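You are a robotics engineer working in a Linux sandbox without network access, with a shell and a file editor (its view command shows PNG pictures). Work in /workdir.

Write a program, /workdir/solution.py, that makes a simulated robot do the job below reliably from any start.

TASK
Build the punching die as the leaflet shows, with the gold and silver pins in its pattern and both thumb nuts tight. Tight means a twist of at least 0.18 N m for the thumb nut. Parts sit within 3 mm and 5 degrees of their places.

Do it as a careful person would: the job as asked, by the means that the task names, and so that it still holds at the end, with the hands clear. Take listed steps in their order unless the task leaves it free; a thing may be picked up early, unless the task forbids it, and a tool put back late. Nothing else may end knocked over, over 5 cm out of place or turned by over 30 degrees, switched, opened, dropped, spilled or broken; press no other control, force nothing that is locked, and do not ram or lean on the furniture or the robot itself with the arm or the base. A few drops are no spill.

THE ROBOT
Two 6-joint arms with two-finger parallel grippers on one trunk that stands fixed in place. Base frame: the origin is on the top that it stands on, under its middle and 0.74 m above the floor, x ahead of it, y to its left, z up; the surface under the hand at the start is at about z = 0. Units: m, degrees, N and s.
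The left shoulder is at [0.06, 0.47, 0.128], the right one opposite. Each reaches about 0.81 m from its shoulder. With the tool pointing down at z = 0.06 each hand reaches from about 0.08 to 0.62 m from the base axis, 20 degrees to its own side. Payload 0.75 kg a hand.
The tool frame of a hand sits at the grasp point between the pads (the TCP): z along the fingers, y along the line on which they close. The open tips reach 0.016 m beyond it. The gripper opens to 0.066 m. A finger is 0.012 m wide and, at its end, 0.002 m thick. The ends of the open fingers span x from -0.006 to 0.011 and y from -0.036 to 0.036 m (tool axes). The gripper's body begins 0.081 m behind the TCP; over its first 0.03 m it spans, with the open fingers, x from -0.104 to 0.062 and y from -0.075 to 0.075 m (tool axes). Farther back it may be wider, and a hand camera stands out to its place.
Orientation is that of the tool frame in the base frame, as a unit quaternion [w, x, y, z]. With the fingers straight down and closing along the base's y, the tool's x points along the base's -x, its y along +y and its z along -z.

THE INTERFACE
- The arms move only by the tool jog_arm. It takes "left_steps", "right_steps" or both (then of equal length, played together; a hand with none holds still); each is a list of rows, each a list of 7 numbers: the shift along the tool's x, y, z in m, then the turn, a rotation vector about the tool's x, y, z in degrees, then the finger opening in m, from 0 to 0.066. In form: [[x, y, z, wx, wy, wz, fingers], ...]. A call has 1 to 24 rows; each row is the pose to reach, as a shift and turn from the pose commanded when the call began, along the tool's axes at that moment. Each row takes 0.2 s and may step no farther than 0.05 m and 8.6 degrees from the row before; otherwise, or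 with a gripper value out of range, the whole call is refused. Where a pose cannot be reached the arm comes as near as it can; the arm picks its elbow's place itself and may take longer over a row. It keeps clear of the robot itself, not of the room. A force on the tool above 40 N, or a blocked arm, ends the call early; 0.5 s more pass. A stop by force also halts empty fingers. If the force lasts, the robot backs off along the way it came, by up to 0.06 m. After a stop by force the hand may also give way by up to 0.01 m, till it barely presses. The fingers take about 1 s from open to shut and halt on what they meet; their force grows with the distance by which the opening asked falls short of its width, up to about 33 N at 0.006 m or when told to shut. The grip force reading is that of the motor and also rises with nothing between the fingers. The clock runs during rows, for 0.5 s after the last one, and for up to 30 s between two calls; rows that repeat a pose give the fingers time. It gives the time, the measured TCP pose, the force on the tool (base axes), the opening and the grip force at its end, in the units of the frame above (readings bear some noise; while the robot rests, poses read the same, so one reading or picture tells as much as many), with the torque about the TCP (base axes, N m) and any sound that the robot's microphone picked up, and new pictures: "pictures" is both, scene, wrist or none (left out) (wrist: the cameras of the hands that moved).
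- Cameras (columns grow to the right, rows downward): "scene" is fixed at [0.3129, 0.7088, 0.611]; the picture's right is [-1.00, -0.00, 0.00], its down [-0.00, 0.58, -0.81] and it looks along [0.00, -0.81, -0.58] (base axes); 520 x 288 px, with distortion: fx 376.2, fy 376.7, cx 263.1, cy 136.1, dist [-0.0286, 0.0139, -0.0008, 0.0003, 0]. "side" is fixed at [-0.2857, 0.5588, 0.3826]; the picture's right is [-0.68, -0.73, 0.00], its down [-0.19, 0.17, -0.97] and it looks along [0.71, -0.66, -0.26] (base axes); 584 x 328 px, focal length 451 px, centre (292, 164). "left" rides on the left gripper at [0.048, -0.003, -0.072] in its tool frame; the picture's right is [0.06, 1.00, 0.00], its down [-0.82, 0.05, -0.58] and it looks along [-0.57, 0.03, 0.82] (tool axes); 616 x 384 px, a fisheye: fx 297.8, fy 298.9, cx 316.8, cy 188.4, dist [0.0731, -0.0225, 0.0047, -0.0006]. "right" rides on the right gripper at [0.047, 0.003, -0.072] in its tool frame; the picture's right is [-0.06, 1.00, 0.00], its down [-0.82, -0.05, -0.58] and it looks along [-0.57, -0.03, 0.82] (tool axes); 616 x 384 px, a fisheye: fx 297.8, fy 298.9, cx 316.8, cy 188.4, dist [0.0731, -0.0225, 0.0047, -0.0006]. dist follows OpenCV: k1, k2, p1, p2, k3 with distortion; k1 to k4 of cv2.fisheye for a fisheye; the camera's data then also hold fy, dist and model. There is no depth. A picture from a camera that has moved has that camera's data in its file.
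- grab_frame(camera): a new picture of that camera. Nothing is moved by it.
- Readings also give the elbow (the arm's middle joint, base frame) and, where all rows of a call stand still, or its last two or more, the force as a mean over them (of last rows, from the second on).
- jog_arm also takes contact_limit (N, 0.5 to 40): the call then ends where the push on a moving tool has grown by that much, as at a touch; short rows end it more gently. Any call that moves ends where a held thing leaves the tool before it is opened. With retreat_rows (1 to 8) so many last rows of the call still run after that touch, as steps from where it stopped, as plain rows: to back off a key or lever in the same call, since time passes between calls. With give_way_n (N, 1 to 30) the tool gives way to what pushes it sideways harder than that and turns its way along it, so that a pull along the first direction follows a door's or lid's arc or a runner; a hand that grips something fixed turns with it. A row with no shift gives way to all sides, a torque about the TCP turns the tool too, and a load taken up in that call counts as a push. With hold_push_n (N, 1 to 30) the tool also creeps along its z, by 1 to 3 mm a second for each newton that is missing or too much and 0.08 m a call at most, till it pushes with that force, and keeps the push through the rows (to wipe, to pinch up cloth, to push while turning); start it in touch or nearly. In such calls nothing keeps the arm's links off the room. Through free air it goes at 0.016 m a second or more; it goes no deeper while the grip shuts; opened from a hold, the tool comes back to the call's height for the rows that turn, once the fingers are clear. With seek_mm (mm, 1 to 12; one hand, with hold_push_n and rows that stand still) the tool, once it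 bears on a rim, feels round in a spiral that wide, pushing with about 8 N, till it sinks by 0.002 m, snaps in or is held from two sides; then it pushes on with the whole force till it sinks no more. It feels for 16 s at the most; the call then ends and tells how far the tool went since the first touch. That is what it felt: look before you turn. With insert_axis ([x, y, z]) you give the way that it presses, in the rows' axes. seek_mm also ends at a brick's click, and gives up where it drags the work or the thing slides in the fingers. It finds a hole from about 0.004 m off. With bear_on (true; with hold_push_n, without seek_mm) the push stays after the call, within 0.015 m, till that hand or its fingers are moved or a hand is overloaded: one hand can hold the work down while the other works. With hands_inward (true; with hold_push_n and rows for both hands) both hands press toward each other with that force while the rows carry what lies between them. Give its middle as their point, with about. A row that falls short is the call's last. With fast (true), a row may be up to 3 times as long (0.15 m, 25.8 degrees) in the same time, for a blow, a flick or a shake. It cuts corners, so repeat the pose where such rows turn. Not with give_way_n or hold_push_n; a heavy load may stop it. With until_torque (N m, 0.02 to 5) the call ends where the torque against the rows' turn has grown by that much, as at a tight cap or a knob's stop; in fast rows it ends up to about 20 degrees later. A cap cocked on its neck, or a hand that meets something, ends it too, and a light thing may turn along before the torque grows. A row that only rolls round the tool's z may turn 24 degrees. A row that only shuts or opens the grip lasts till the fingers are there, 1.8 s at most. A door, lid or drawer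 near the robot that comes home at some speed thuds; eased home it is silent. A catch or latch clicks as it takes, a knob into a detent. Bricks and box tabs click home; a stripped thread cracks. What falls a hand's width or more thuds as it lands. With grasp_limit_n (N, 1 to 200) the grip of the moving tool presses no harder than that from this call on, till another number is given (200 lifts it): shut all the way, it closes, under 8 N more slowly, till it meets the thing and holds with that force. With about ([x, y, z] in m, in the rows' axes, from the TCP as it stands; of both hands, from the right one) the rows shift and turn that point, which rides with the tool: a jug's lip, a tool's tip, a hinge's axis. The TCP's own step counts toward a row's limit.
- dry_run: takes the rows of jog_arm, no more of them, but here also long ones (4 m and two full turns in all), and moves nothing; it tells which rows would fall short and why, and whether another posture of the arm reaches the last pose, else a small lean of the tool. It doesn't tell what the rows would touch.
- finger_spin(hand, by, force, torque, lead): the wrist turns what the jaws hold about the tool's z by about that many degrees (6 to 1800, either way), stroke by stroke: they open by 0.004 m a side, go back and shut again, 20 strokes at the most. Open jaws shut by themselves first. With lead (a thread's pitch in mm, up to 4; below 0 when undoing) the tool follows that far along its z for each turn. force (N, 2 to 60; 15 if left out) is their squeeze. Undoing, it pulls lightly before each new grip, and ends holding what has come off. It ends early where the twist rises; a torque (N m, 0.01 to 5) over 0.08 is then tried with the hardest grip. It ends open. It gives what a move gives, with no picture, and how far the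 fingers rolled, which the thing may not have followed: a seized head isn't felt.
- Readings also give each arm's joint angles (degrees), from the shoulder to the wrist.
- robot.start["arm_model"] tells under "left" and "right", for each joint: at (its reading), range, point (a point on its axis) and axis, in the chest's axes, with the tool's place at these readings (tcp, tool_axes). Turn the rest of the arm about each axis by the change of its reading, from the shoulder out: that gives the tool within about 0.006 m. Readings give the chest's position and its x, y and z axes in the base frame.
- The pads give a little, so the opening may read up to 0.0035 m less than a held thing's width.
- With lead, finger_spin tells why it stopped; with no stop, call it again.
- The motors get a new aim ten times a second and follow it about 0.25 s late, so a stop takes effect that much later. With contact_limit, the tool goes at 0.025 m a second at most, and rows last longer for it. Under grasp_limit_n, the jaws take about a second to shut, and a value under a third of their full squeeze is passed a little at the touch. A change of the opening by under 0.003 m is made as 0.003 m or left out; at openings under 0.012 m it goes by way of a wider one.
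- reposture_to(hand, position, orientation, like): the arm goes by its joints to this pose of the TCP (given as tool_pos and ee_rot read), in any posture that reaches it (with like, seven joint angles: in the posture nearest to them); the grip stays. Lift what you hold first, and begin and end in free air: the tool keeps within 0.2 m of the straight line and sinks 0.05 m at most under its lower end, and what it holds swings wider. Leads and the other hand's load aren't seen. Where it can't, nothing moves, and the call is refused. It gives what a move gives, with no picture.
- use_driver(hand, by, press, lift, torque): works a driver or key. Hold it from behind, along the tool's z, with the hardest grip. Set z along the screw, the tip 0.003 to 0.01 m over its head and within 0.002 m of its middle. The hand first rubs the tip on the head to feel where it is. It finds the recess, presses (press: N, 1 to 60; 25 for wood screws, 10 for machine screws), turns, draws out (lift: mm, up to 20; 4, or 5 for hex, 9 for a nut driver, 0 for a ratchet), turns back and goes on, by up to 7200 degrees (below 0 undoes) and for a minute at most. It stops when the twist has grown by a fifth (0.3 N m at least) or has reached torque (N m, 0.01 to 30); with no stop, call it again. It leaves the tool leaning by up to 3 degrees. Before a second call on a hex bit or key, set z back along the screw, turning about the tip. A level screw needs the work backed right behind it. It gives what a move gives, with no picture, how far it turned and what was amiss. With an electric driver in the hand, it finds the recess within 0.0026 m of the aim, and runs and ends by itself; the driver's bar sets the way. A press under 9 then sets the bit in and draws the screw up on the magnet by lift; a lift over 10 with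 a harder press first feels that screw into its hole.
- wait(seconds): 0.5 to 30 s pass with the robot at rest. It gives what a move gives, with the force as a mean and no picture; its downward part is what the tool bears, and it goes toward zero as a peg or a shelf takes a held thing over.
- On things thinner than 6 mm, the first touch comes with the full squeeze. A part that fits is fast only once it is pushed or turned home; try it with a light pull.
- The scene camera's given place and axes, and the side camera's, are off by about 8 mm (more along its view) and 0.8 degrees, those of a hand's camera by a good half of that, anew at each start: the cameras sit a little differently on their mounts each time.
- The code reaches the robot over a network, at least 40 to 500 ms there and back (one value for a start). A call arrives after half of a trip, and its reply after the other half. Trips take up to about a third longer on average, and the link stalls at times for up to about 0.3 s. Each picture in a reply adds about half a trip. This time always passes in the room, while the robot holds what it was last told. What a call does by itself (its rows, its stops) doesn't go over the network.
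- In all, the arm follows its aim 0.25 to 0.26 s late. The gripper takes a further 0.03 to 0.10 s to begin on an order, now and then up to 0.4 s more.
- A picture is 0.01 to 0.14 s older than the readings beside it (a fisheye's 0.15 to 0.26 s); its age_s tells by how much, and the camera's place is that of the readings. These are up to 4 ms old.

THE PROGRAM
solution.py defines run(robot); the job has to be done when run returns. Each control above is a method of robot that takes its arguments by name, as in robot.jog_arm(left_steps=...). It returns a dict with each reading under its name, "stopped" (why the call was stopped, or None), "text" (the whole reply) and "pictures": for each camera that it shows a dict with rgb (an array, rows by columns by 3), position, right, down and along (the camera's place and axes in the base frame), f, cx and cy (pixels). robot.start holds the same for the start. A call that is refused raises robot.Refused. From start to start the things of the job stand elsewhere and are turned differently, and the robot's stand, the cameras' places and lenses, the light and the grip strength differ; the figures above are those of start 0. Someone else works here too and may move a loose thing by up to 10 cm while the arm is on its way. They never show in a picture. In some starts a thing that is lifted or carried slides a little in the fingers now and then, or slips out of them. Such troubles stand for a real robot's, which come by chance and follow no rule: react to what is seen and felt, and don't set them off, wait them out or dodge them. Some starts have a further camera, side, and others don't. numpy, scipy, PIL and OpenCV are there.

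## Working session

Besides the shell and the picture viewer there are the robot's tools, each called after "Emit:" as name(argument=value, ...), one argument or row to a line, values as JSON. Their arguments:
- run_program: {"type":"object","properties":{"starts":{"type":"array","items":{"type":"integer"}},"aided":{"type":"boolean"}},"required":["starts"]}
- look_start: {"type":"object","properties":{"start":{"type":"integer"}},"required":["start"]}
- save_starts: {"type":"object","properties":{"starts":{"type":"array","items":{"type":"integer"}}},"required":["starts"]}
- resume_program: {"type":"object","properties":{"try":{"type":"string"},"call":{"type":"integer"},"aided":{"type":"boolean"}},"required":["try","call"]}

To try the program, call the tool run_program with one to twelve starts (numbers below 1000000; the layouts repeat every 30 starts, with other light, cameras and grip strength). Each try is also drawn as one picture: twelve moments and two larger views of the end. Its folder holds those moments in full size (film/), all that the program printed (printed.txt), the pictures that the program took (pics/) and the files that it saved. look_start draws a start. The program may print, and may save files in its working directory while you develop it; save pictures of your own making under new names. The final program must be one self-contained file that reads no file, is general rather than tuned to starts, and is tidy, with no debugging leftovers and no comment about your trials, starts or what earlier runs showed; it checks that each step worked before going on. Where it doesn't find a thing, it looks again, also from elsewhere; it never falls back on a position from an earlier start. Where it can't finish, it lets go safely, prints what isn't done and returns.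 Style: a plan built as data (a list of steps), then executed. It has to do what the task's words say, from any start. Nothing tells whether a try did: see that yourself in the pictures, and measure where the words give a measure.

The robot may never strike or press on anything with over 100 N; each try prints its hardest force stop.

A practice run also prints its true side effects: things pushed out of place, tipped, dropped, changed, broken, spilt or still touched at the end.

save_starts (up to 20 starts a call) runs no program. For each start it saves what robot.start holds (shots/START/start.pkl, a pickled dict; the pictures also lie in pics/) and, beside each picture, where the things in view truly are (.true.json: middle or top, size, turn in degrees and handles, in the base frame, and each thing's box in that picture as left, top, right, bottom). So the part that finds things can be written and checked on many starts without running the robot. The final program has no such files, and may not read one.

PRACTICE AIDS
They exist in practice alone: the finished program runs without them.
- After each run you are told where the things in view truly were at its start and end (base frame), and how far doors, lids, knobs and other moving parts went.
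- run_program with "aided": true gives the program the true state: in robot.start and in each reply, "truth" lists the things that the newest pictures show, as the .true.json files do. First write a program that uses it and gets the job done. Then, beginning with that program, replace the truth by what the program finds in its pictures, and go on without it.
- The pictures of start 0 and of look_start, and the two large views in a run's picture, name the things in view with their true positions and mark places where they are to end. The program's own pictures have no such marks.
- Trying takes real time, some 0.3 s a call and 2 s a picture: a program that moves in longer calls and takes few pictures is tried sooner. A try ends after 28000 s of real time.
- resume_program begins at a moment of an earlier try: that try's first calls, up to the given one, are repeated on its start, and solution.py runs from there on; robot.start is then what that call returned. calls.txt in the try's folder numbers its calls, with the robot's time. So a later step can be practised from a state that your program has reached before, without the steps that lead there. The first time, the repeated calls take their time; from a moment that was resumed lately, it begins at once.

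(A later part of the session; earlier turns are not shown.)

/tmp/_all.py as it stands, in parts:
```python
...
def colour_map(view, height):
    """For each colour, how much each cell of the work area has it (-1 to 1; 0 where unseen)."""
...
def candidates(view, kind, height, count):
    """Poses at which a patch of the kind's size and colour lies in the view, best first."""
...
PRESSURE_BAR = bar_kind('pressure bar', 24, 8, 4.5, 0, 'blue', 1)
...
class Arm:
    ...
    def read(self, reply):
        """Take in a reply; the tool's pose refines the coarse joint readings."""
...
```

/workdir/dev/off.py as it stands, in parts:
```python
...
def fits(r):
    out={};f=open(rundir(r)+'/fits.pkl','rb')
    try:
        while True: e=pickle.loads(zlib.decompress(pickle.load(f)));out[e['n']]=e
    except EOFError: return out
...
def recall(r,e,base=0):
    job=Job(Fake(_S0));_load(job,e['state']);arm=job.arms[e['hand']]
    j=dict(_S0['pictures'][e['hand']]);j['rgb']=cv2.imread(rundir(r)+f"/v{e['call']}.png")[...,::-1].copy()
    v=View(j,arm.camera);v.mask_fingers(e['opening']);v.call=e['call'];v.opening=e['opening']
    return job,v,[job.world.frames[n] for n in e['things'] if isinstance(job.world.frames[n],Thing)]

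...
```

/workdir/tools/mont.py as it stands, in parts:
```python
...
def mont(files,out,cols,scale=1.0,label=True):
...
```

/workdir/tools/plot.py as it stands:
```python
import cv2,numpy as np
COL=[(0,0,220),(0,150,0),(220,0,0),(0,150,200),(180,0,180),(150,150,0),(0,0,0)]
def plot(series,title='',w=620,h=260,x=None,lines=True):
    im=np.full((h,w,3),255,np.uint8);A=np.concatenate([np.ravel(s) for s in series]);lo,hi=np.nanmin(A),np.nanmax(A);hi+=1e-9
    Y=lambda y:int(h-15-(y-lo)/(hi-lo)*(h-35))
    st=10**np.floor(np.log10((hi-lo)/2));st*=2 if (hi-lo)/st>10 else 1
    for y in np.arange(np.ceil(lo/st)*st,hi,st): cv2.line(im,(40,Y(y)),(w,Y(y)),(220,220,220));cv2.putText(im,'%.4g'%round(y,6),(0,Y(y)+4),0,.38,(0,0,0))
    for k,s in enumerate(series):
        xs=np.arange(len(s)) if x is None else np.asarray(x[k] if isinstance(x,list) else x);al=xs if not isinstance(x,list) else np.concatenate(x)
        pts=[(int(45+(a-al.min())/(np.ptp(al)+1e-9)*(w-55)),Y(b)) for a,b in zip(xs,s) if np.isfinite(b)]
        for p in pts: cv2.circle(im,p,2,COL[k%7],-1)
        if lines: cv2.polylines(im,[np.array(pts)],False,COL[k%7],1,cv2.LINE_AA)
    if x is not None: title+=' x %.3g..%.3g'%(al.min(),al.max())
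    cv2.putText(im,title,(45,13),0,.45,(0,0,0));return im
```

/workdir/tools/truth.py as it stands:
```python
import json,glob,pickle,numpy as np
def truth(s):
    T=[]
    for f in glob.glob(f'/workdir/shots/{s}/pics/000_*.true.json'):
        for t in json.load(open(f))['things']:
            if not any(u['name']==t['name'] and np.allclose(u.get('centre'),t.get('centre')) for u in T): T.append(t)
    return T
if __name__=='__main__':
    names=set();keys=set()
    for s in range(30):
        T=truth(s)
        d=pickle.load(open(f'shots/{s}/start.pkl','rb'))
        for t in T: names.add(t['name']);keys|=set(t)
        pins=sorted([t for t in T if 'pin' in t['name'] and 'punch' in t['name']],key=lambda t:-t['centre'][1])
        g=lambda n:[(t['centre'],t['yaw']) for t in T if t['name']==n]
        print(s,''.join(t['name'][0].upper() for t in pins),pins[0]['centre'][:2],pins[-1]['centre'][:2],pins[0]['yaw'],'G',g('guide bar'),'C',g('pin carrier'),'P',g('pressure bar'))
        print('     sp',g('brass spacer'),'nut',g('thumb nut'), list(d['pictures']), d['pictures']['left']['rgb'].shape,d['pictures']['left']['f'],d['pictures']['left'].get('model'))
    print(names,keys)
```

```bash
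cd /workdir && cat src/z_dev.py build.py; cat dev/off.py; cat dev/dry.py; cat tools/ed.py tools/mont.py; ls runs | tail -12
```

```text
# ======== development harness (not part of the final program)
import pickle, traceback, base64, zlib, time, os
np.set_printoptions(precision=2, suppress=True, linewidth=200)
Kind.__repr__ = lambda s: s.name
_TRUE = []
MOVES = []; _LOG = []; _N = [0]; _ROBOT = [None]
def log(*a):
    a = [round(float(x), 2) if isinstance(x, (float, np.floating)) else x for x in a]
    a = [x.ravel() if isinstance(x, np.ndarray) else x for x in a]
    with open('log.txt', 'a') as f: print(f'[{_ROBOT[0].count if _ROBOT[0] else 0}]', *a, file=f)
class _Counted:
    def __init__(s, robot, count): s.r = robot; s.count = count; s.start = robot.start; s.Refused = robot.Refused; s.last = robot.start
    def __getattr__(s, name):
        f = getattr(s.r, name)
        def call(**kw):
            s.count += 1; s.last = f(**kw)
            extra = [l for l in s.last['text'].split('\n') if l and not l.startswith(('left_', 'right_', 'chest', 'time', 'left joints', 'right joints'))]
            if extra or name not in ('jog_arm', 'reposture_to'): log('TEXT', name, {k: v for k, v in kw.items() if 'steps' not in k}, extra, s.last['stopped'])
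            if 'truth' in s.last and kw.get('pictures', 'none') != 'none':
                with open('truth.pkl', 'ab') as g: pickle.dump((s.count, s.last['truth']), g)
            return s.last
        return call
def _state(job):
    plain = (int, float, bool, str, np.ndarray, type(None), np.floating, np.bool_, tuple)
    fr = job.world.frames; kinds = {id(v): k for k, v in globals().items() if isinstance(v, Kind)}
    def enc(v):
        if isinstance(v, Frame): return ('F', fr.index(v))
        if isinstance(v, Kind): return ('K', kinds.get(id(v)))
        if isinstance(v, plain): return ('V', v)
    def attrs(o): return {k: enc(v) for k, v in vars(o).items() if enc(v)}
    return dict(frames=[attrs(f) for f in fr], arms={k: attrs(a) for k, a in job.arms.items()}, job=attrs(job), doubt=job.world.doubt.astype(np.float64))
def _load(job, st):
    fr = job.world.frames
    while len(fr) < len(st['frames']): Frame(job.world, None, shift())
    def dec(e): return fr[e[1]] if e[0] == 'F' else globals().get(e[1] or '') if e[0] == 'K' else e[1]
    for o, a in [*zip(fr, st['frames']), *((job.arms[k], a) for k, a in st['arms'].items()), (job, st['job'])]:
        for k, e in a.items(): setattr(o, k, dec(e))
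    job.world.doubt = st['doubt']
def snap(job, view, things):
    _N[0] += 1
    if _ROBOT[0] is None: return
    st = _state(job)
    if not os.path.exists(f'v{view.call}.png'): cv2.imwrite(f'v{view.call}.png', view.image[..., ::-1].astype(np.uint8))
    with open('fits.pkl', 'ab') as f: pickle.dump(zlib.compress(pickle.dumps(dict(n=_N[0], call=view.call, opening=view.opening, hand=[k for k, a in job.arms.items() if a.camera is view.camera][0], things=[job.world.frames.index(t) for t in things], state=st)), 1), f)
def overlay(job, view, things, shares, saved):
    ch = ''
    if hasattr(job.world, 'last'):
        ch = f'prior {np.linalg.norm(job.world.last[2]):.1f} n {len(job.world.last[1])}'
    log(f' fit#{_N[0]}', ' '.join(f'{t.kind.name[:6]}:{s:.2f}' for t, s in zip(things, shares) if s > 0 or t is things[0]), ch)
RESUME = None
def run(robot):
    first, count, st = RESUME if RESUME else (0, 0, None)
    robot = _ROBOT[0] = _Counted(robot, count)
    job = Job(robot); t0 = time.time()
    if st:
        _load(job, pickle.loads(zlib.decompress(base64.b64decode(st))))
    try:
        for number, step in list(enumerate(PLAN))[first:]:
            with open('checks.pkl', 'ab') as f: pickle.dump((number, robot.count, base64.b64encode(zlib.compress(pickle.dumps(_state(job))))), f)
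            log('STEP', number, *step, 't', robot.last['time_s'], 'real', time.time() - t0, time.strftime('%X'))
            getattr(job, step[0])(*step[1:])
        print('all steps done', robot.count, robot.last['time_s'])
    except Exception as e:
        log(traceback.format_exc()); print('failed at', number, *step[:3], repr(e))
    finally:
        pickle.dump(MOVES, open('moves.pkl', 'wb'))
#!/usr/bin/env python3
"""build.py [final] [resume RUN STEP]"""
import sys,glob,pickle,re
a=sys.argv[1:]
src=''.join(open(f).read() for f in sorted(glob.glob('/workdir/src/[a-y]_*.py')))
if 'final' in a:
    src=''.join(l for l in src.splitlines(True) if not l.rstrip().endswith('#D'))
else:
    dev=open('/workdir/src/z_dev.py').read()
    if 'resume' in a:
        run,step=a[a.index('resume')+1:][:2];r=run.split('/')+['*'];d=glob.glob(f'/workdir/runs/{int(r[0]):03d}_start{r[1]}')[0];f=open(d+'/checks.pkl','rb')
        while True:
            c=pickle.load(f)
            if c[0]==int(step): break
        if 'as' in a: c=(int(a[a.index('as')+1]),*c[1:])
        dev=dev.replace('RESUME = None',f'RESUME = {c!r}');print('resume',d.split('/')[-1],'call',c[1])
    src+=dev
open('/workdir/solution.py','w').write(src);compile(src,'solution.py','exec')
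import sys,os,glob;sys.path.insert(0,'/workdir/tools')
os.system('/workdir/build.py -o' if 0 else 'true')
_src=''.join(open(f).read() for f in sorted(glob.glob('/workdir/src/*.py')));open('/tmp/_all.py','w').write(_src)
exec(compile(_src,'/tmp/_all.py','exec'))
from mont import mont
from plot import plot
from truth import truth
import json
_LINES=[]
def log(*a): _LINES.append(' '.join(map(str,a)))
class Fake:
    count=0
    def __init__(s,start): s.start=start
    def jog_arm(s,**k): return s.start
def start(s): return pickle.load(open(f'/workdir/shots/{s}/start.pkl','rb'))
def draw(job,view,things,scale=2,txt='',crop=None):
    im=cv2.resize(view.image[...,::-1].astype(np.uint8),None,fx=scale,fy=scale,interpolation=cv2.INTER_CUBIC)
    m=Marks(job.world,view,things)
    if len(m.pixel):
        d,st=view.nearest_edges(m,2)
        for u,a,b in zip(m.pixel,d,st): cv2.circle(im,tuple(np.round(((u+0.5)*scale-0.5)*16).astype(int).tolist()),int(7*scale**.7),(0,255,0) if abs(a)<.9 and b>2 else (255,0,255),-1,cv2.LINE_AA,4)
    if crop: im=im[int(crop[1]*scale):int(crop[3]*scale),int(crop[0]*scale):int(crop[2]*scale)].copy()
    cv2.putText(im,txt,(3,14),0,.5,(0,255,255),1)
    return im
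def rundir(r): r=str(r).split('/')+['*'];return glob.glob(f'/workdir/runs/{int(r[0]):03d}_start{r[1]}')[0]
def fits(r):
    out={};f=open(rundir(r)+'/fits.pkl','rb')
    try:
        while True: e=pickle.loads(zlib.decompress(pickle.load(f)));out[e['n']]=e
    except EOFError: return out
_S0=start(0)
def recall(r,e,base=0):
    job=Job(Fake(_S0));_load(job,e['state']);arm=job.arms[e['hand']]
    j=dict(_S0['pictures'][e['hand']]);j['rgb']=cv2.imread(rundir(r)+f"/v{e['call']}.png")[...,::-1].copy()
    v=View(j,arm.camera);v.mask_fingers(e['opening']);v.call=e['call'];v.opening=e['opening']
    return job,v,[job.world.frames[n] for n in e['things'] if isinstance(job.world.frames[n],Thing)]

def show(r,ns,out='/workdir/v/m1.png',cols=3,scale=0.85,crop=None,refit=True):
    F=fits(r);ims=[]
    for n in ns:
        job,v,th=recall(r,F[n]);sh=job.world.fit(v,th) if refit else [0]
        ims.append(draw(job,v,th,scale,f'#{n} c{v.call} {th[0].kind.name} {sh[0]:.2f}',crop))
    mont(ims,out,cols)
"""kinematic dry run without vision: code paths, reach, clearance"""
exec(open('/workdir/dev/off.py').read())
LAY=pickle.load(open('/workdir/dev/layouts.pkl','rb'))
class Refused(Exception): pass
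class Kin:
    Refused=Refused
    def __init__(s,n):
        s.start=start(n);s.count=0;j=Job(Fake(s.start));s.q={h:a.joints.angles.copy() for h,a in j.arms.items()};s.sh={h:a.joints.shoulder for h,a in j.arms.items()}
        s.cmd={h:chain(s.sh[h],s.q[h])[0] for h in s.q};s.leads=j.arms['left'].leads.copy();s.w={h:66 for h in s.q};s.t=0;s.pics=0;s.path=[]
    def go(s,h,T):
        a=joint_angles(s.sh[h],T);s.cmd[h]=T
        if a is None: return False
        s.q[h]=np.clip(s.q[h],a-s.leads[1],a-s.leads[0]);s.path.append((h,s.q[h],s.w[h],s.count));return True
    def reply(s,text=''):
        s.count+=1;s.t+=.8;r=dict(stopped=None,text=text,time_s=s.t,pictures=s.start['pictures'])
        for h,side in(('left',1),('right',-1)):
            T=chain(s.sh[h],s.q[h])[0];r[h+'_tool_pos']=T[:3,3]/1000;r[h+'_ee_rot']=np.roll(Rotation.from_matrix(T[:3,:3]).as_quat(),1)
            r[h+'_joint angles']=np.insert(s.q[h]*(-side,1,1,-side,1,-side),2,0);r[h+'_grip_width']=s.w[h]/1000;r[h+'_ft_force']=[0,0,0];r[h+'_moment']=[0,0,0]
        return r
    def reposture_to(s,hand,position,orientation,**k):
        s.go(hand,pose(np.array(position)*1000,Rotation.from_quat(np.roll(orientation,-1)).as_matrix()));return s.reply()
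    def finger_spin(s,hand,**k): s.w[hand]=35;return s.reply('the twist rose')
    def wait(s,**k): return s.reply()
    def jog_arm(s,left_steps=None,right_steps=None,pictures='none',**k):
        s.pics+=pictures!='none'
        for h,rows in(('left',left_steps),('right',right_steps)):
            if rows is None: continue
            assert 1<=len(rows)<=24;o=s.cmd[h];prev=np.eye(4)
            for r in rows:
                M=twist(np.r_[np.array(r[:3])*1000,r[3:6]]);d=untwist(inverse(prev)@M);prev=M;s.t+=.2
                assert np.linalg.norm(d[:3])<=50 and np.linalg.norm(d[3:])<=8.6 and 0<=r[6]<=.066,(d,r)
                if not s.go(h,o@M): return s.reply('out of reach')
                if r[6]>0: s.w[h]=r[6]*1000
                else:
                    a=s.job.arms[h];p=carry(chain(s.sh[h],s.q[h])[0],[(3,0,12)])
                    t=min([t for t in s.job.world.things if t.kind.tips],key=lambda t:t.kind.shape.distance(carry(inverse(t.pose()),p)));s.w[h]=t.kind.width-1
        return s.reply()
def dry(n,verbose=False):
    r=Kin(n);job=r.job=Job(r);rng=np.random.default_rng(n);L=dict(LAY[n]);L['die']=flat(298+rng.normal()*8,-24+rng.normal()*8,0,90+rng.normal()*3);_LINES.clear()
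    job.world.fit=lambda v,th:np.full(len(th),.9)
    def spot(view,thing):
        job.world.put(thing,None,L[thing.kind.name],ON_TABLE)
        for m in job.riders(thing): m.known=True
        return True
    job.spot=spot
    def sort_pins():
        for i in(0,3,6,7): job.riders(job.rack)[1+i].kind=SILVER_PIN
    job.sort_pins=sort_pins
    try:
        for k,step in enumerate(PLAN): getattr(job,step[0])(*step[1:])
        res='ok'
    except Trouble as e: res=f'FAIL {k} {step[:3]} {e}'
    return res,r,job
if __name__=='__main__':
    for n in map(int,sys.argv[1:]) if sys.argv[1:] else range(30):
        res,r,job=dry(n)
        cs=[(float(l.split('[')[0].split()[-1]),l.split('[')[0]) for l in _LINES if l.startswith(('pick','thread'))]
        print(n,res,r.count,r.pics,round(r.t),[c[1][:24] for c in sorted(cs)[-2:]])
def sub(f,*pairs):
    p='/workdir/src/'+f;s=open(p).read()
    for a,b in zip(pairs[::2],pairs[1::2]):
        assert s.count(a)==1,(s.count(a),a)
        s=s.replace(a,b)
    open(p,'w').write(s)
import sys,cv2,numpy as np
def mont(files,out,cols,scale=1.0,label=True):
    ims=[]
    for f in files:
        im=cv2.imread(f) if isinstance(f,str) else f
        if im is None: im=np.zeros((100,100,3),np.uint8)
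        if scale!=1: im=cv2.resize(im,None,fx=scale,fy=scale,interpolation=cv2.INTER_CUBIC if scale>1 else cv2.INTER_AREA)
        im=im.copy()
        if label and isinstance(f,str): cv2.putText(im,f[-34:],(3,12),0,0.42,(0,255,255),1)
        ims.append(im)
    h=max(i.shape[0] for i in ims);w=max(i.shape[1] for i in ims)
    rows=(len(ims)+cols-1)//cols
    o=np.zeros((rows*h,cols*w,3),np.uint8)
    for k,i in enumerate(ims): o[k//cols*h:k//cols*h+i.shape[0],k%cols*w:k%cols*w+i.shape[1]]=i
    cv2.imwrite(out,o)
if __name__=='__main__':
    mont(sys.argv[4:],sys.argv[1],int(sys.argv[2]),float(sys.argv[3]))
015_start10
016_start10
017_start1
017_start2
017_start3
017_start4
018_start1
018_start2
018_start3
018_start4
018_start5
018_start6
```

```bash
cd /workdir && ls runs/018_start5 | head -50; tail -30 runs/018_start5/log.txt
```

```text
calls.txt
checks.pkl
film
film.png
fits.pkl
log.txt
moves.pkl
pics
printed.txt
solution.py
truth.pkl
v10.png
v12.png
v16.png
v18.png
v2.png
v20.png
v4.png
v7.png
[0] STEP 0 wake left t 0.0 real 0.0 02:58:39
[2]  fit#1 finger:0.99 prior 1.1 n 180
[2] STEP 1 wake right t 1.8 real 2.48 02:58:42
[4]  fit#2 finger:0.96 prior 1.9 n 180
[4] STEP 2 find right die t 3.9 real 4.49 02:58:44
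[7]  fit#3 die:0.86 prior 2.7 n 651
[7] STEP 3 find right guide bar 1 t 10.5 real 9.57 02:58:49
[10]  fit#4 guide :0.64 prior 1.8 n 265
[10]  fit#5 guide :0.57 prior 4.5 n 334
[10]  fit#6 guide :0.52 prior 1.1 n 384
[12]  fit#7 guide :0.57 prior 2.1 n 384
[12]  fit#8 guide :0.50 prior 1.6 n 384
[12]  fit#9 guide :0.49 prior 4.9 n 384
[16]  fit#10 guide :0.25 prior 0.6 n 310
[16]  fit#11 guide :0.64 prior 1.1 n 170
[18]  fit#12 guide :0.70 prior 1.7 n 384
[18]  fit#13 guide :0.60 prior 4.0 n 384
[18]  fit#14 guide :0.60 prior 2.1 n 384
[18] STEP 4 find right pin carrier 1 t 39.5 real 33.72 02:59:13
[20]  fit#15 pin ca:0.89 prior 3.6 n 377
[20] STEP 5 find right pressure bar 1 t 43.5 real 37.22 02:59:16
[28] Traceback (most recent call last):
  File "solution.py", line 1200, in run
    getattr(job, step[0])(*step[1:])
    ~~~~~~~~~~~~~~~~~~~~~^^^^^^^^^^^
  File "solution.py", line 919, in find
    raise Trouble(f'the {kind.name} is nowhere to be seen')
<run_path>.Trouble: the pressure bar is nowhere to be seen
```

```bash
cd /workdir && ls runs/018_start5/pics; python3 tools/mont.py v/m1.png 2 1 runs/018_start5/v10.png runs/018_start5/v12.png runs/018_start5/v16.png runs/018_start5/v18.png runs/018_start5/v20.png runs/018_start5/v7.png
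```

```text
000_left.json
000_left.png
000_right.json
000_right.png
000_scene.json
000_scene.png
000_side.json
000_side.png
002_left.json
002_left.png
004_right.json
004_right.png
008_right.json
008_right.png
012_right.json
012_right.png
015_right.json
015_right.png
018_right.json
018_right.png
020_right.json
020_right.png
024_right.json
024_right.png
026_right.json
026_right.png
029_right.json
029_right.png
032_right.json
032_right.png
034_right.json
034_right.png
037_right.json
037_right.png
```

View /workdir/v/m1.png

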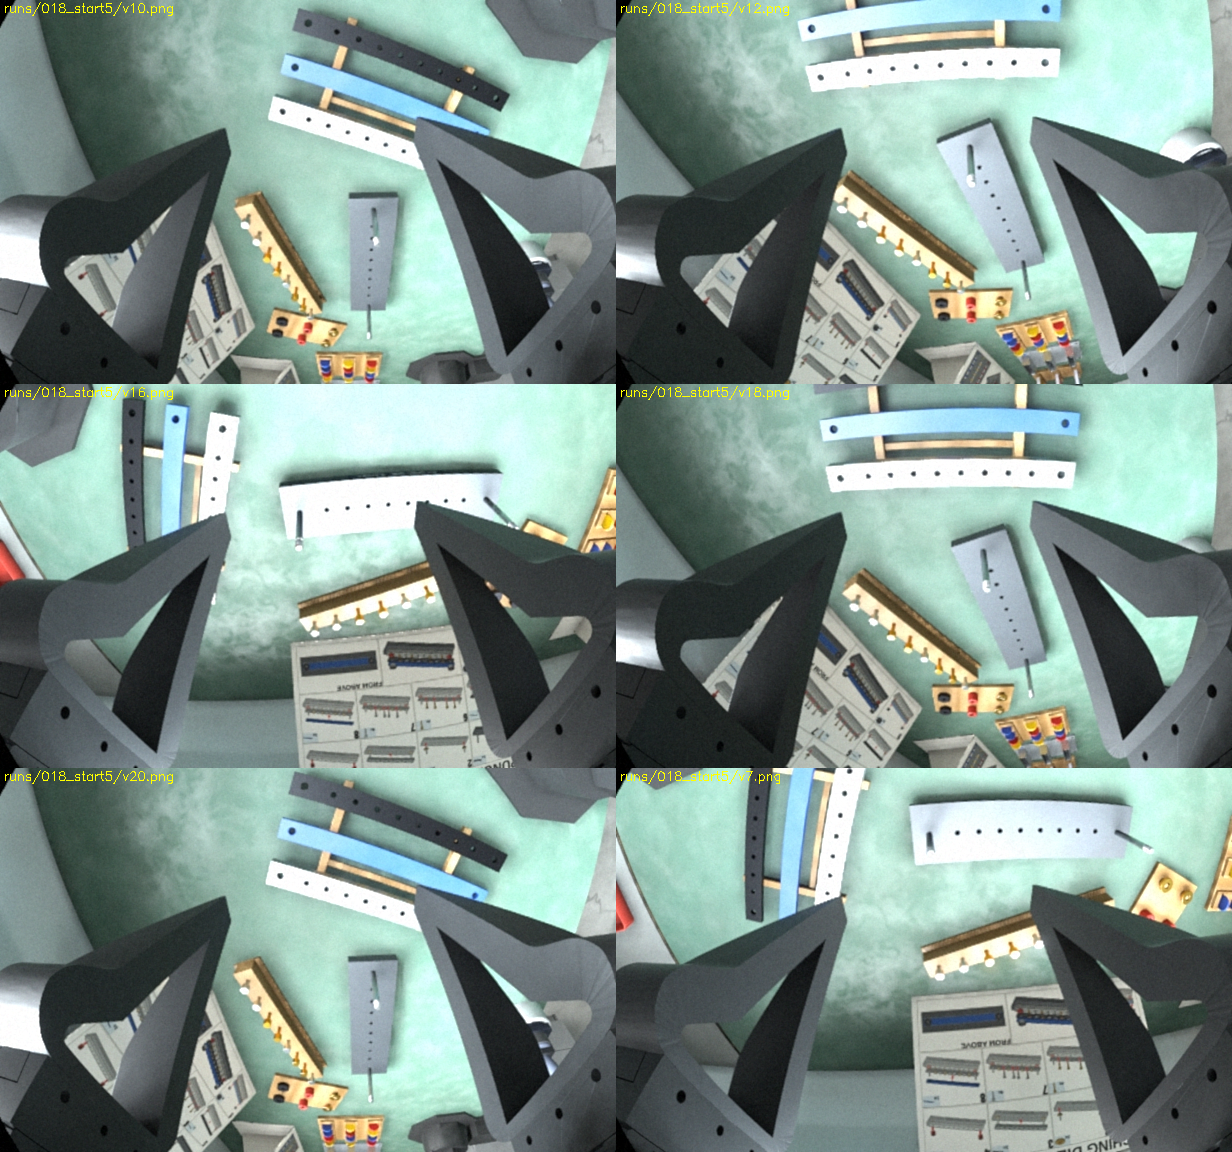

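```bash
cd /workdir && cat > dev/t2.py <<'E'
exec(open('/workdir/dev/off.py').read())
F=fits('18/5');job,v,th=recall('18/5',F[15])
c=colour_map(v,20)
ims=[cv2.resize(((c[k]+1)*127).astype(np.uint8),None,fx=1,fy=1)[...,None].repeat(3,2) for k in c]
mont(ims,'v/m1.png',2)
print(list(c)); print(candidates(v,PRESSURE_BAR,12,3))
print(v.image[64,290:330:8], v.image[100,450])
E
python3 dev/t2.py
```

```text
['table', 'grey', 'wood', 'blue', 'red', 'black', 'light']
[]
[[ 31.  54.  93.]
 [175. 232. 255.]
 [172. 230. 251.]
 [170. 229. 254.]
 [173. 235. 255.]] [255. 255. 211.]
```

View /workdir/v/m1.png

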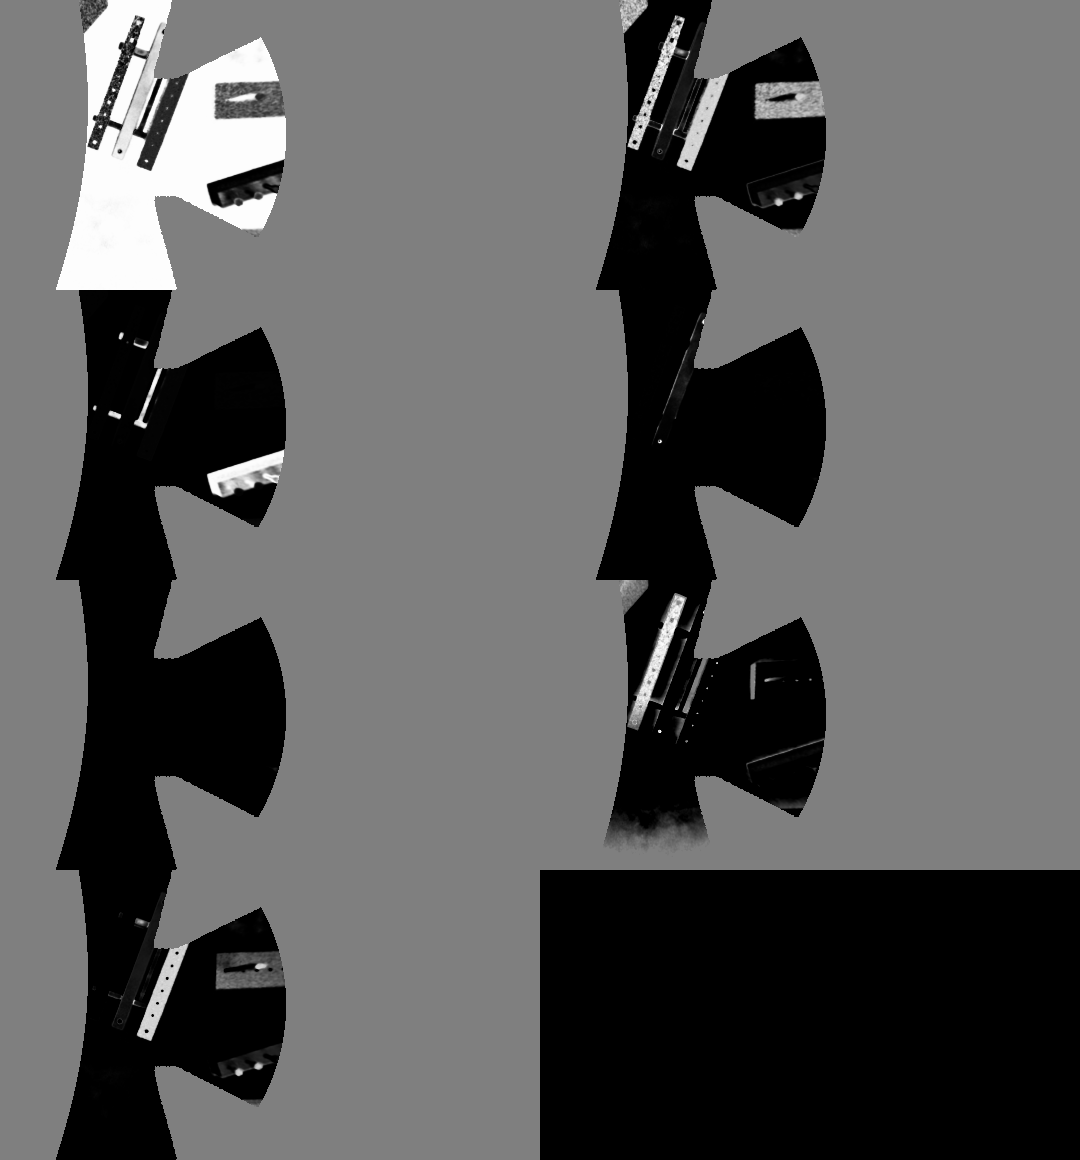

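```bash
cd /workdir && sed -n '/STEP 25/,$p' runs/018_start4/log.txt | grep -v '  aim\|   step' | cut -c1-330; tail -22 runs/018_start4/calls.txt | cut -c1-220
```

```text
[542] STEP 25 mount thumb nut left die 121.9 92 83 t 929.2 real 838.98 03:12:56
[542] pick thumb nut 0.03 [-24.85  30.64  83.42  -3.64  68.02  -0.88]
[546]  fit#163 tray:0.76 thumb :0.96 thumb :0.97 prior 1.4 n 247
[548]  fit#164 tray:0.85 thumb :0.96 thumb :0.87 prior 1.2 n 177
[549]   dip 14.25 told 12.25 left 1.48
[550]   dip 14.25 told 13.72 left -0.58
[551]  fit#165 tray:0.94 thumb :0.93 thumb :0.72 prior 1.2 n 169
[552] grip 26.0 [-0.14  0.61  0.62  0.03 -0.18 -0.32]
[554]  fit#166 thumb :0.91 prior 0.6 n 85
[554] thread thumb nut 0.96 [-55.66  19.97  86.46  -3.54  75.68  28.66]
[556]  fit#167 die:0.76 guide :0.94 pin ca:0.94 pressu:0.43 buffer:0.86 buffer:0.80 prior 2.8 n 617
[556]  fit#168 thumb :0.85 prior 0.2 n 85
[556]   held [-3.21 -0.02  8.61] [[-0.04 -0.03  0.11]] w 26.0
[558]  fit#169 die:0.93 guide :0.92 pin ca:0.83 pressu:0.59 buffer:0.71 prior 1.2 n 353
[560]   dip 11.2 told 9.2 left 8.07
[561]   dip 11.2 told 12.2 left 7.94
[562]  fit#170 thumb :0.64 prior 4.2 n 85
[562]   held [-2.38  0.01  9.95] [[0.82 0.02 1.34]] w 26.0
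[562] dipped 0 [[ 1.2   0.1  -0.38]]
[563] TEXT finger_spin {'hand': 'left', 'by': 1080, 'force': 15, 'torque': 0.25, 'lead': 1.25} ['fingers rolled: 480.0', 'strokes: 5'] None
[563] spun [121.94   2.09  94.82  -0.55  -0.77 106.37] 65.5 [-55.58  20.09  83.51  -4.12  80.35 147.47]
[564]  fit#171 die:0.65 guide :0.95 pin ca:0.97 pressu:0.88 buffer:0.82 prior 1.3 n 266
[565] TEXT finger_spin {'hand': 'left', 'by': 1080, 'force': 15, 'torque': 0.25, 'lead': 1.25} ['fingers rolled: 128.0', 'strokes: 2', 'stopped: the grip shut on nothing'] the grip shut on nothing
[565] spun [ 122.85    0.2    97.13    3.75    0.77 -163.78] 0.0 [-55.29  20.29  82.88  -4.22  80.8   58.06]
[566]  fit#172 die:0.96 guide :0.71 pin ca:0.66 pressu:0.71 prior 1.0 n 233
[567] TEXT finger_spin {'hand': 'left', 'by': 1080, 'force': 15, 'torque': 0.25, 'lead': 1.25} ['fingers rolled: 0.0', 'strokes: 0', 'stopped: the jaws are shut, and hold nothing'] the jaws are shut, and hold nothing
[567] spun [ 122.88    0.41   96.6     3.6     0.62 -164.02] 0.0 [-55.3   20.28  82.98  -4.22  80.71  58.06]
[568]  fit#173 die:0.96 guide :0.69 pin ca:0.71 pressu:0.74 prior 0.4 n 232
[569] TEXT finger_spin {'hand': 'left', 'by': 1080, 'force': 15, 'torque': 0.25, 'lead': 1.25} ['fingers rolled: 0.0', 'strokes: 0', 'stopped: the jaws are shut, and hold nothing'] the jaws are shut, and hold nothing
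[569] spun [ 122.86    0.43   96.59    3.61    0.62 -163.93] 0.0 [-55.3   20.28  82.98  -4.22  80.71  58.06]
[570]  fit#174 die:0.96 guide :0.70 pin ca:0.68 pressu:0.74 prior 0.4 n 232
[573]  fit#175 die:0.95 guide :0.68 pin ca:0.86 pressu:0.81 thumb :0.84 prior 3.1 n 415
[573] mounted 0.84 [ 0.06  0.6   4.   -0.01  0.   -0.  ]
[573] STEP 26 mount thumb nut right die -121.9 92 83 t 1085.5 real 986.29 03:15:23
[573] pick thumb nut 0.18 [-29.81  38.43  69.6   -3.68  73.96  -5.51]
[576]  fit#176 tray:0.97 thumb :0.95 prior 1.1 n 147
[578]  fit#177 tray:0.97 thumb :0.95 prior 1.3 n 142
[580]   dip 14.4 told 12.4 left 2.94
[581]   dip 14.4 told 15.35 left 1.52
[582]   dip 14.4 told 16.4 left -0.59
[583]  fit#178 tray:0.97 thumb :0.95 prior 0.8 n 142
[584] grip 26.0 [-0.04  0.24 -0.18  0.27  0.54 -0.27]
[586]  fit#179 thumb :0.89 prior 1.9 n 85
[589]  fit#180 thumb :0.87 prior 0.4 n 85
[589]   held [-3.58 -0.01  8.13] [[ 0.24 -0.04 -0.25]] w 26.0
[590]   dip 9.0 told 7.0 left 2.98
[591]   dip 9.0 told 9.98 left 2.96
[592]   dip 9.0 told 10.0 left 2.92
[592] down [195.68  -0.88   1.42  -0.23   0.29 -30.31]
[594] pick thumb nut 0.06 [73.93 33.43 81.01 -0.87 68.69 -1.78]
[599]  fit#181 thumb :0.87 prior 1.2 n 84
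[601]  fit#182 thumb :0.81 prior 0.7 n 84
[606]   dip 12.4 told 10.4 left 1.67
[607]   dip 12.4 told 12.07 left 1.57
[608]   dip 12.4 told 13.64 left 0.74
[609]   dip 12.4 told 14.4 left 0.45
[610]  fit#183 thumb :0.76 prior 0.4 n 84
[611] grip 26.0 [-0.03  0.26  0.71  0.39 -0.24  0.24]
[613]  fit#184 thumb :0.68 prior 0.8 n 84
[613] thread thumb nut 1.99 [ 52.96  12.9   97.54  -0.95  72.09 -37.74]
[615]  fit#185 die:0.81 guide :0.86 pin ca:0.88 pressu:0.71 buffer:0.80 buffer:0.85 thumb :0.45 prior 1.7 n 680
[615]  fit#186 thumb :0.66 prior 0.4 n 84
[615]   held [-2.99 -0.11  8.01] [[ 0.22  0.03 -0.18]] w 26.0
[617]  fit#187 die:0.90 guide :0.81 pin ca:0.77 pressu:0.88 buffer:0.71 thumb :0.36 prior 1.1 n 371
[621]   dip 12.91 told 10.91 left 4.41
[622]   dip 12.91 told 13.91 left 4.41
[623]  fit#188 thumb :0.74 prior 0.4 n 84
[623]   held [-3.02 -0.12  8.2 ] [[-0.04 -0.01  0.19]] w 26.0
[623] dipped 0 [[-0.09  0.34 -2.84]]
[624] TEXT finger_spin {'hand': 'right', 'by': 1080, 'force': 15, 'torque': 0.25, 'lead': 1.25} ['fingers rolled: 910.0', 'strokes: 6'] None
[624] spun [-120.71    0.25   86.34   -0.45   -0.66   97.13] 65.5 [ 52.89  13.53  95.89  -0.57  74.19 150.04]
[625]  fit#189 die:0.93 guide :0.71 pin ca:0.87 pressu:0.92 prior 1.0 n 91
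[626] TEXT finger_spin {'hand': 'right', 'by': 1080, 'force': 15, 'torque': 0.25, 'lead': 1.25} ['fingers rolled: 900.0', 'strokes: 6'] None
[626] spun [-122.33    0.52   80.43   -0.53   -0.59   99.99] 41.6 [ 52.82  13.71  96.82  -0.47  73.05 147.01]
[627]  fit#190 die:0.88 pin ca:0.87 pressu:0.91 prior 0.3 n 88
[628] TEXT finger_spin {'hand': 'right', 'by': 1080, 'force': 15, 'torque': 0.25, 'lead': 1.25} ['fingers rolled: 423.0', 'strokes: 5', 'stopped: the twist at the wrist rose to the torque asked for'] the twist at the wrist rose to the torque asked for
[628] spun [-121.18   -1.19   81.71    0.39    1.65 -113.12] 65.5 [52.75 13.71 96.57 -0.45 73.01  0.12]
[629]  fit#191 die:0.92 guide :0.64 pin ca:0.44 pressu:0.81 buffer:0.60 prior 1.6 n 289
[630] TEXT finger_spin {'hand': 'right', 'by': 1080, 'force': 15, 'torque': 0.25, 'lead': 1.25} ['fingers rolled: 300.0', 'strokes: 6', 'stopped: the twist at the wrist rose to the torque asked for'] the twist at the wrist rose to the torque asked for
[630] spun [-121.22   -3.25   84.86   -0.66    2.46 -161.62] 65.9 [52.67 13.95 95.41 -0.85 74.64 49.11]
[631]  fit#192 die:0.67 guide :0.81 pin ca:0.90 pressu:0.51 buffer:0.82 prior 2.4 n 420
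[634]  fit#193 die:0.55 guide :0.87 pin ca:0.58 pressu:0.68 buffer:0.16 buffer:0.56 thumb :0.87 prior 1.9 n 651
[634] mounted 0.87 [-0.08  0.   -2.37 -0.   -0.   -0.  ]
[634] STEP 27 stand_clear t 1458.8 real 1399.34 03:22:16
615 1165.3 s jog_arm
616 1167.7 s jog_arm
617 1168.6 s jog_arm
618 1170.1 s jog_arm
619 1171.3 s jog_arm
620 1172.5 s jog_arm
621 1174.5 s jog_arm
622 1175.7 s jog_arm
623 1176.6 s jog_arm
624 1246.3 s finger_spin
625 1247.3 s jog_arm
626 1312.0 s finger_spin
627 1312.9 s jog_arm
628 1378.5 s finger_spin
629 1379.4 s jog_arm
630 1453.5 s finger_spin
631 1454.5 s jog_arm
632 1456.0 s jog_arm
633 1457.8 s jog_arm
634 1458.8 s jog_arm
635 1463.8 s jog_arm
636 1464.8 s reposture_to
```

Emit:
save_starts(
  starts=[30,31,32,33,34,35,36,37,38,39,40,41,42,43,44,45,46,47,48,49],
)

```text
shots/30: start.pkl, pics/000_scene.true.json, pics/000_right.true.json, pics/000_left.true.json, pics/000_side.true.json
shots/31: start.pkl, pics/000_scene.true.json, pics/000_right.true.json, pics/000_left.true.json, pics/000_side.true.json
shots/32: start.pkl, pics/000_scene.true.json, pics/000_right.true.json, pics/000_left.true.json, pics/000_side.true.json
shots/33: start.pkl, pics/000_scene.true.json, pics/000_right.true.json, pics/000_left.true.json, pics/000_side.true.json
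shots/34: start.pkl, pics/000_scene.true.json, pics/000_right.true.json, pics/000_left.true.json, pics/000_side.true.json
shots/35: start.pkl, pics/000_scene.true.json, pics/000_right.true.json, pics/000_left.true.json, pics/000_side.true.json
shots/36: start.pkl, pics/000_scene.true.json, pics/000_right.true.json, pics/000_left.true.json, pics/000_side.true.json
shots/37: start.pkl, pics/000_scene.true.json, pics/000_right.true.json, pics/000_left.true.json, pics/000_side.true.json
shots/38: start.pkl, pics/000_scene.true.json, pics/000_right.true.json, pics/000_left.true.json, pics/000_side.true.json
shots/39: start.pkl, pics/000_scene.true.json, pics/000_right.true.json, pics/000_left.true.json, pics/000_side.true.json
shots/40: start.pkl, pics/000_scene.true.json, pics/000_right.true.json, pics/000_left.true.json, pics/000_side.true.json
shots/41: start.pkl, pics/000_scene.true.json, pics/000_right.true.json, pics/000_left.true.json, pics/000_side.true.json
shots/42: start.pkl, pics/000_scene.true.json, pics/000_right.true.json, pics/000_left.true.json, pics/000_side.true.json
shots/43: start.pkl, pics/000_scene.true.json, pics/000_right.true.json, pics/000_left.true.json, pics/000_side.true.json
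shots/44: start.pkl, pics/000_scene.true.json, pics/000_right.true.json, pics/000_left.true.json, pics/000_side.true.json
shots/45: start.pkl, pics/000_scene.true.json, pics/000_right.true.json, pics/000_left.true.json, pics/000_side.true.json
shots/46: start.pkl, pics/000_scene.true.json, pics/000_right.true.json, pics/000_left.true.json, pics/000_side.true.json
shots/47: start.pkl, pics/000_scene.true.json, pics/000_right.true.json, pics/000_left.true.json, pics/000_side.true.json
shots/48: start.pkl, pics/000_scene.true.json, pics/000_right.true.json, pics/000_left.true.json, pics/000_side.true.json
shots/49: start.pkl, pics/000_scene.true.json, pics/000_right.true.json, pics/000_left.true.json, pics/000_side.true.json
```

Emit:
save_starts(
  starts=[50,51,52,53,54,55,56,57,58,59,60,61,62,63,64,65,66,67,68,69],
)

```text
shots/50: start.pkl, pics/000_scene.true.json, pics/000_right.true.json, pics/000_left.true.json, pics/000_side.true.json
shots/51: start.pkl, pics/000_scene.true.json, pics/000_right.true.json, pics/000_left.true.json, pics/000_side.true.json
shots/52: start.pkl, pics/000_scene.true.json, pics/000_right.true.json, pics/000_left.true.json, pics/000_side.true.json
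shots/53: start.pkl, pics/000_scene.true.json, pics/000_right.true.json, pics/000_left.true.json, pics/000_side.true.json
shots/54: start.pkl, pics/000_scene.true.json, pics/000_right.true.json, pics/000_left.true.json, pics/000_side.true.json
shots/55: start.pkl, pics/000_scene.true.json, pics/000_right.true.json, pics/000_left.true.json, pics/000_side.true.json
shots/56: start.pkl, pics/000_scene.true.json, pics/000_right.true.json, pics/000_left.true.json, pics/000_side.true.json
shots/57: start.pkl, pics/000_scene.true.json, pics/000_right.true.json, pics/000_left.true.json, pics/000_side.true.json
shots/58: start.pkl, pics/000_scene.true.json, pics/000_right.true.json, pics/000_left.true.json, pics/000_side.true.json
shots/59: start.pkl, pics/000_scene.true.json, pics/000_right.true.json, pics/000_left.true.json, pics/000_side.true.json
shots/60: start.pkl, pics/000_scene.true.json, pics/000_right.true.json, pics/000_left.true.json, pics/000_side.true.json
shots/61: start.pkl, pics/000_scene.true.json, pics/000_right.true.json, pics/000_left.true.json, pics/000_side.true.json
shots/62: start.pkl, pics/000_scene.true.json, pics/000_right.true.json, pics/000_left.true.json, pics/000_side.true.json
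shots/63: start.pkl, pics/000_scene.true.json, pics/000_right.true.json, pics/000_left.true.json, pics/000_side.true.json
shots/64: start.pkl, pics/000_scene.true.json, pics/000_right.true.json, pics/000_left.true.json, pics/000_side.true.json
shots/65: start.pkl, pics/000_scene.true.json, pics/000_right.true.json, pics/000_left.true.json, pics/000_side.true.json
shots/66: start.pkl, pics/000_scene.true.json, pics/000_right.true.json, pics/000_left.true.json, pics/000_side.true.json
shots/67: start.pkl, pics/000_scene.true.json, pics/000_right.true.json, pics/000_left.true.json, pics/000_side.true.json
shots/68: start.pkl, pics/000_scene.true.json, pics/000_right.true.json, pics/000_left.true.json, pics/000_side.true.json
shots/69: start.pkl, pics/000_scene.true.json, pics/000_right.true.json, pics/000_left.true.json, pics/000_side.true.json
```

```bash
cd /workdir && cat dev/t1.py; python3 - <<'E'
import sys;sys.path.insert(0,'/workdir/tools')
from mont import mont
mont([f'/workdir/shots/{s}/pics/000_right.png' for s in range(30,70)],'/workdir/v/m1.png',6,0.36,False)
E
```

```text
exec(open('/workdir/dev/off.py').read())
Arm.get_in_step=lambda s:None
_,MT=pickle.load(open('dev/fingers.pkl','rb'));ims=[]
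for s in range(int(sys.argv[1]),int(sys.argv[2])):
    job=Job(Fake(start(s)));t=time.time();out=[]
    for h in ('left','right'):
        job.wake(h);M=MT[s,h].copy();M[:3,3]=M[:3,3]*1e3+[3.6,0,0]
        out.append(np.abs(carry(inverse(job.arms[h].camera.offset),FINGER_TIP)-carry(inverse(M),FINGER_TIP)).max().round(2))
    V={h:job.arms[h].view() for h in job.arms}
    for h,n,z in (('right','die',0),('right','guide bar',12),('right','pin carrier',12),('right','pressure bar',12),('right','rack',0),('left','tray',0)):
        _LINES.clear();ok=job.spot(V[h],job.things[n],z);T=job.things[n].pose();out.append(f"{n[:7]} {int(ok)} {[l.split(':')[1][:4] for l in _LINES]}".replace("'",''))
    print(s,*out,round(time.time()-t,1))
    ims.append(draw(job,V['right'],[t for t in job.world.things if t.known] or [job.die],1,str(s)))
mont(ims,'v/m1.png',3,0.85)
```

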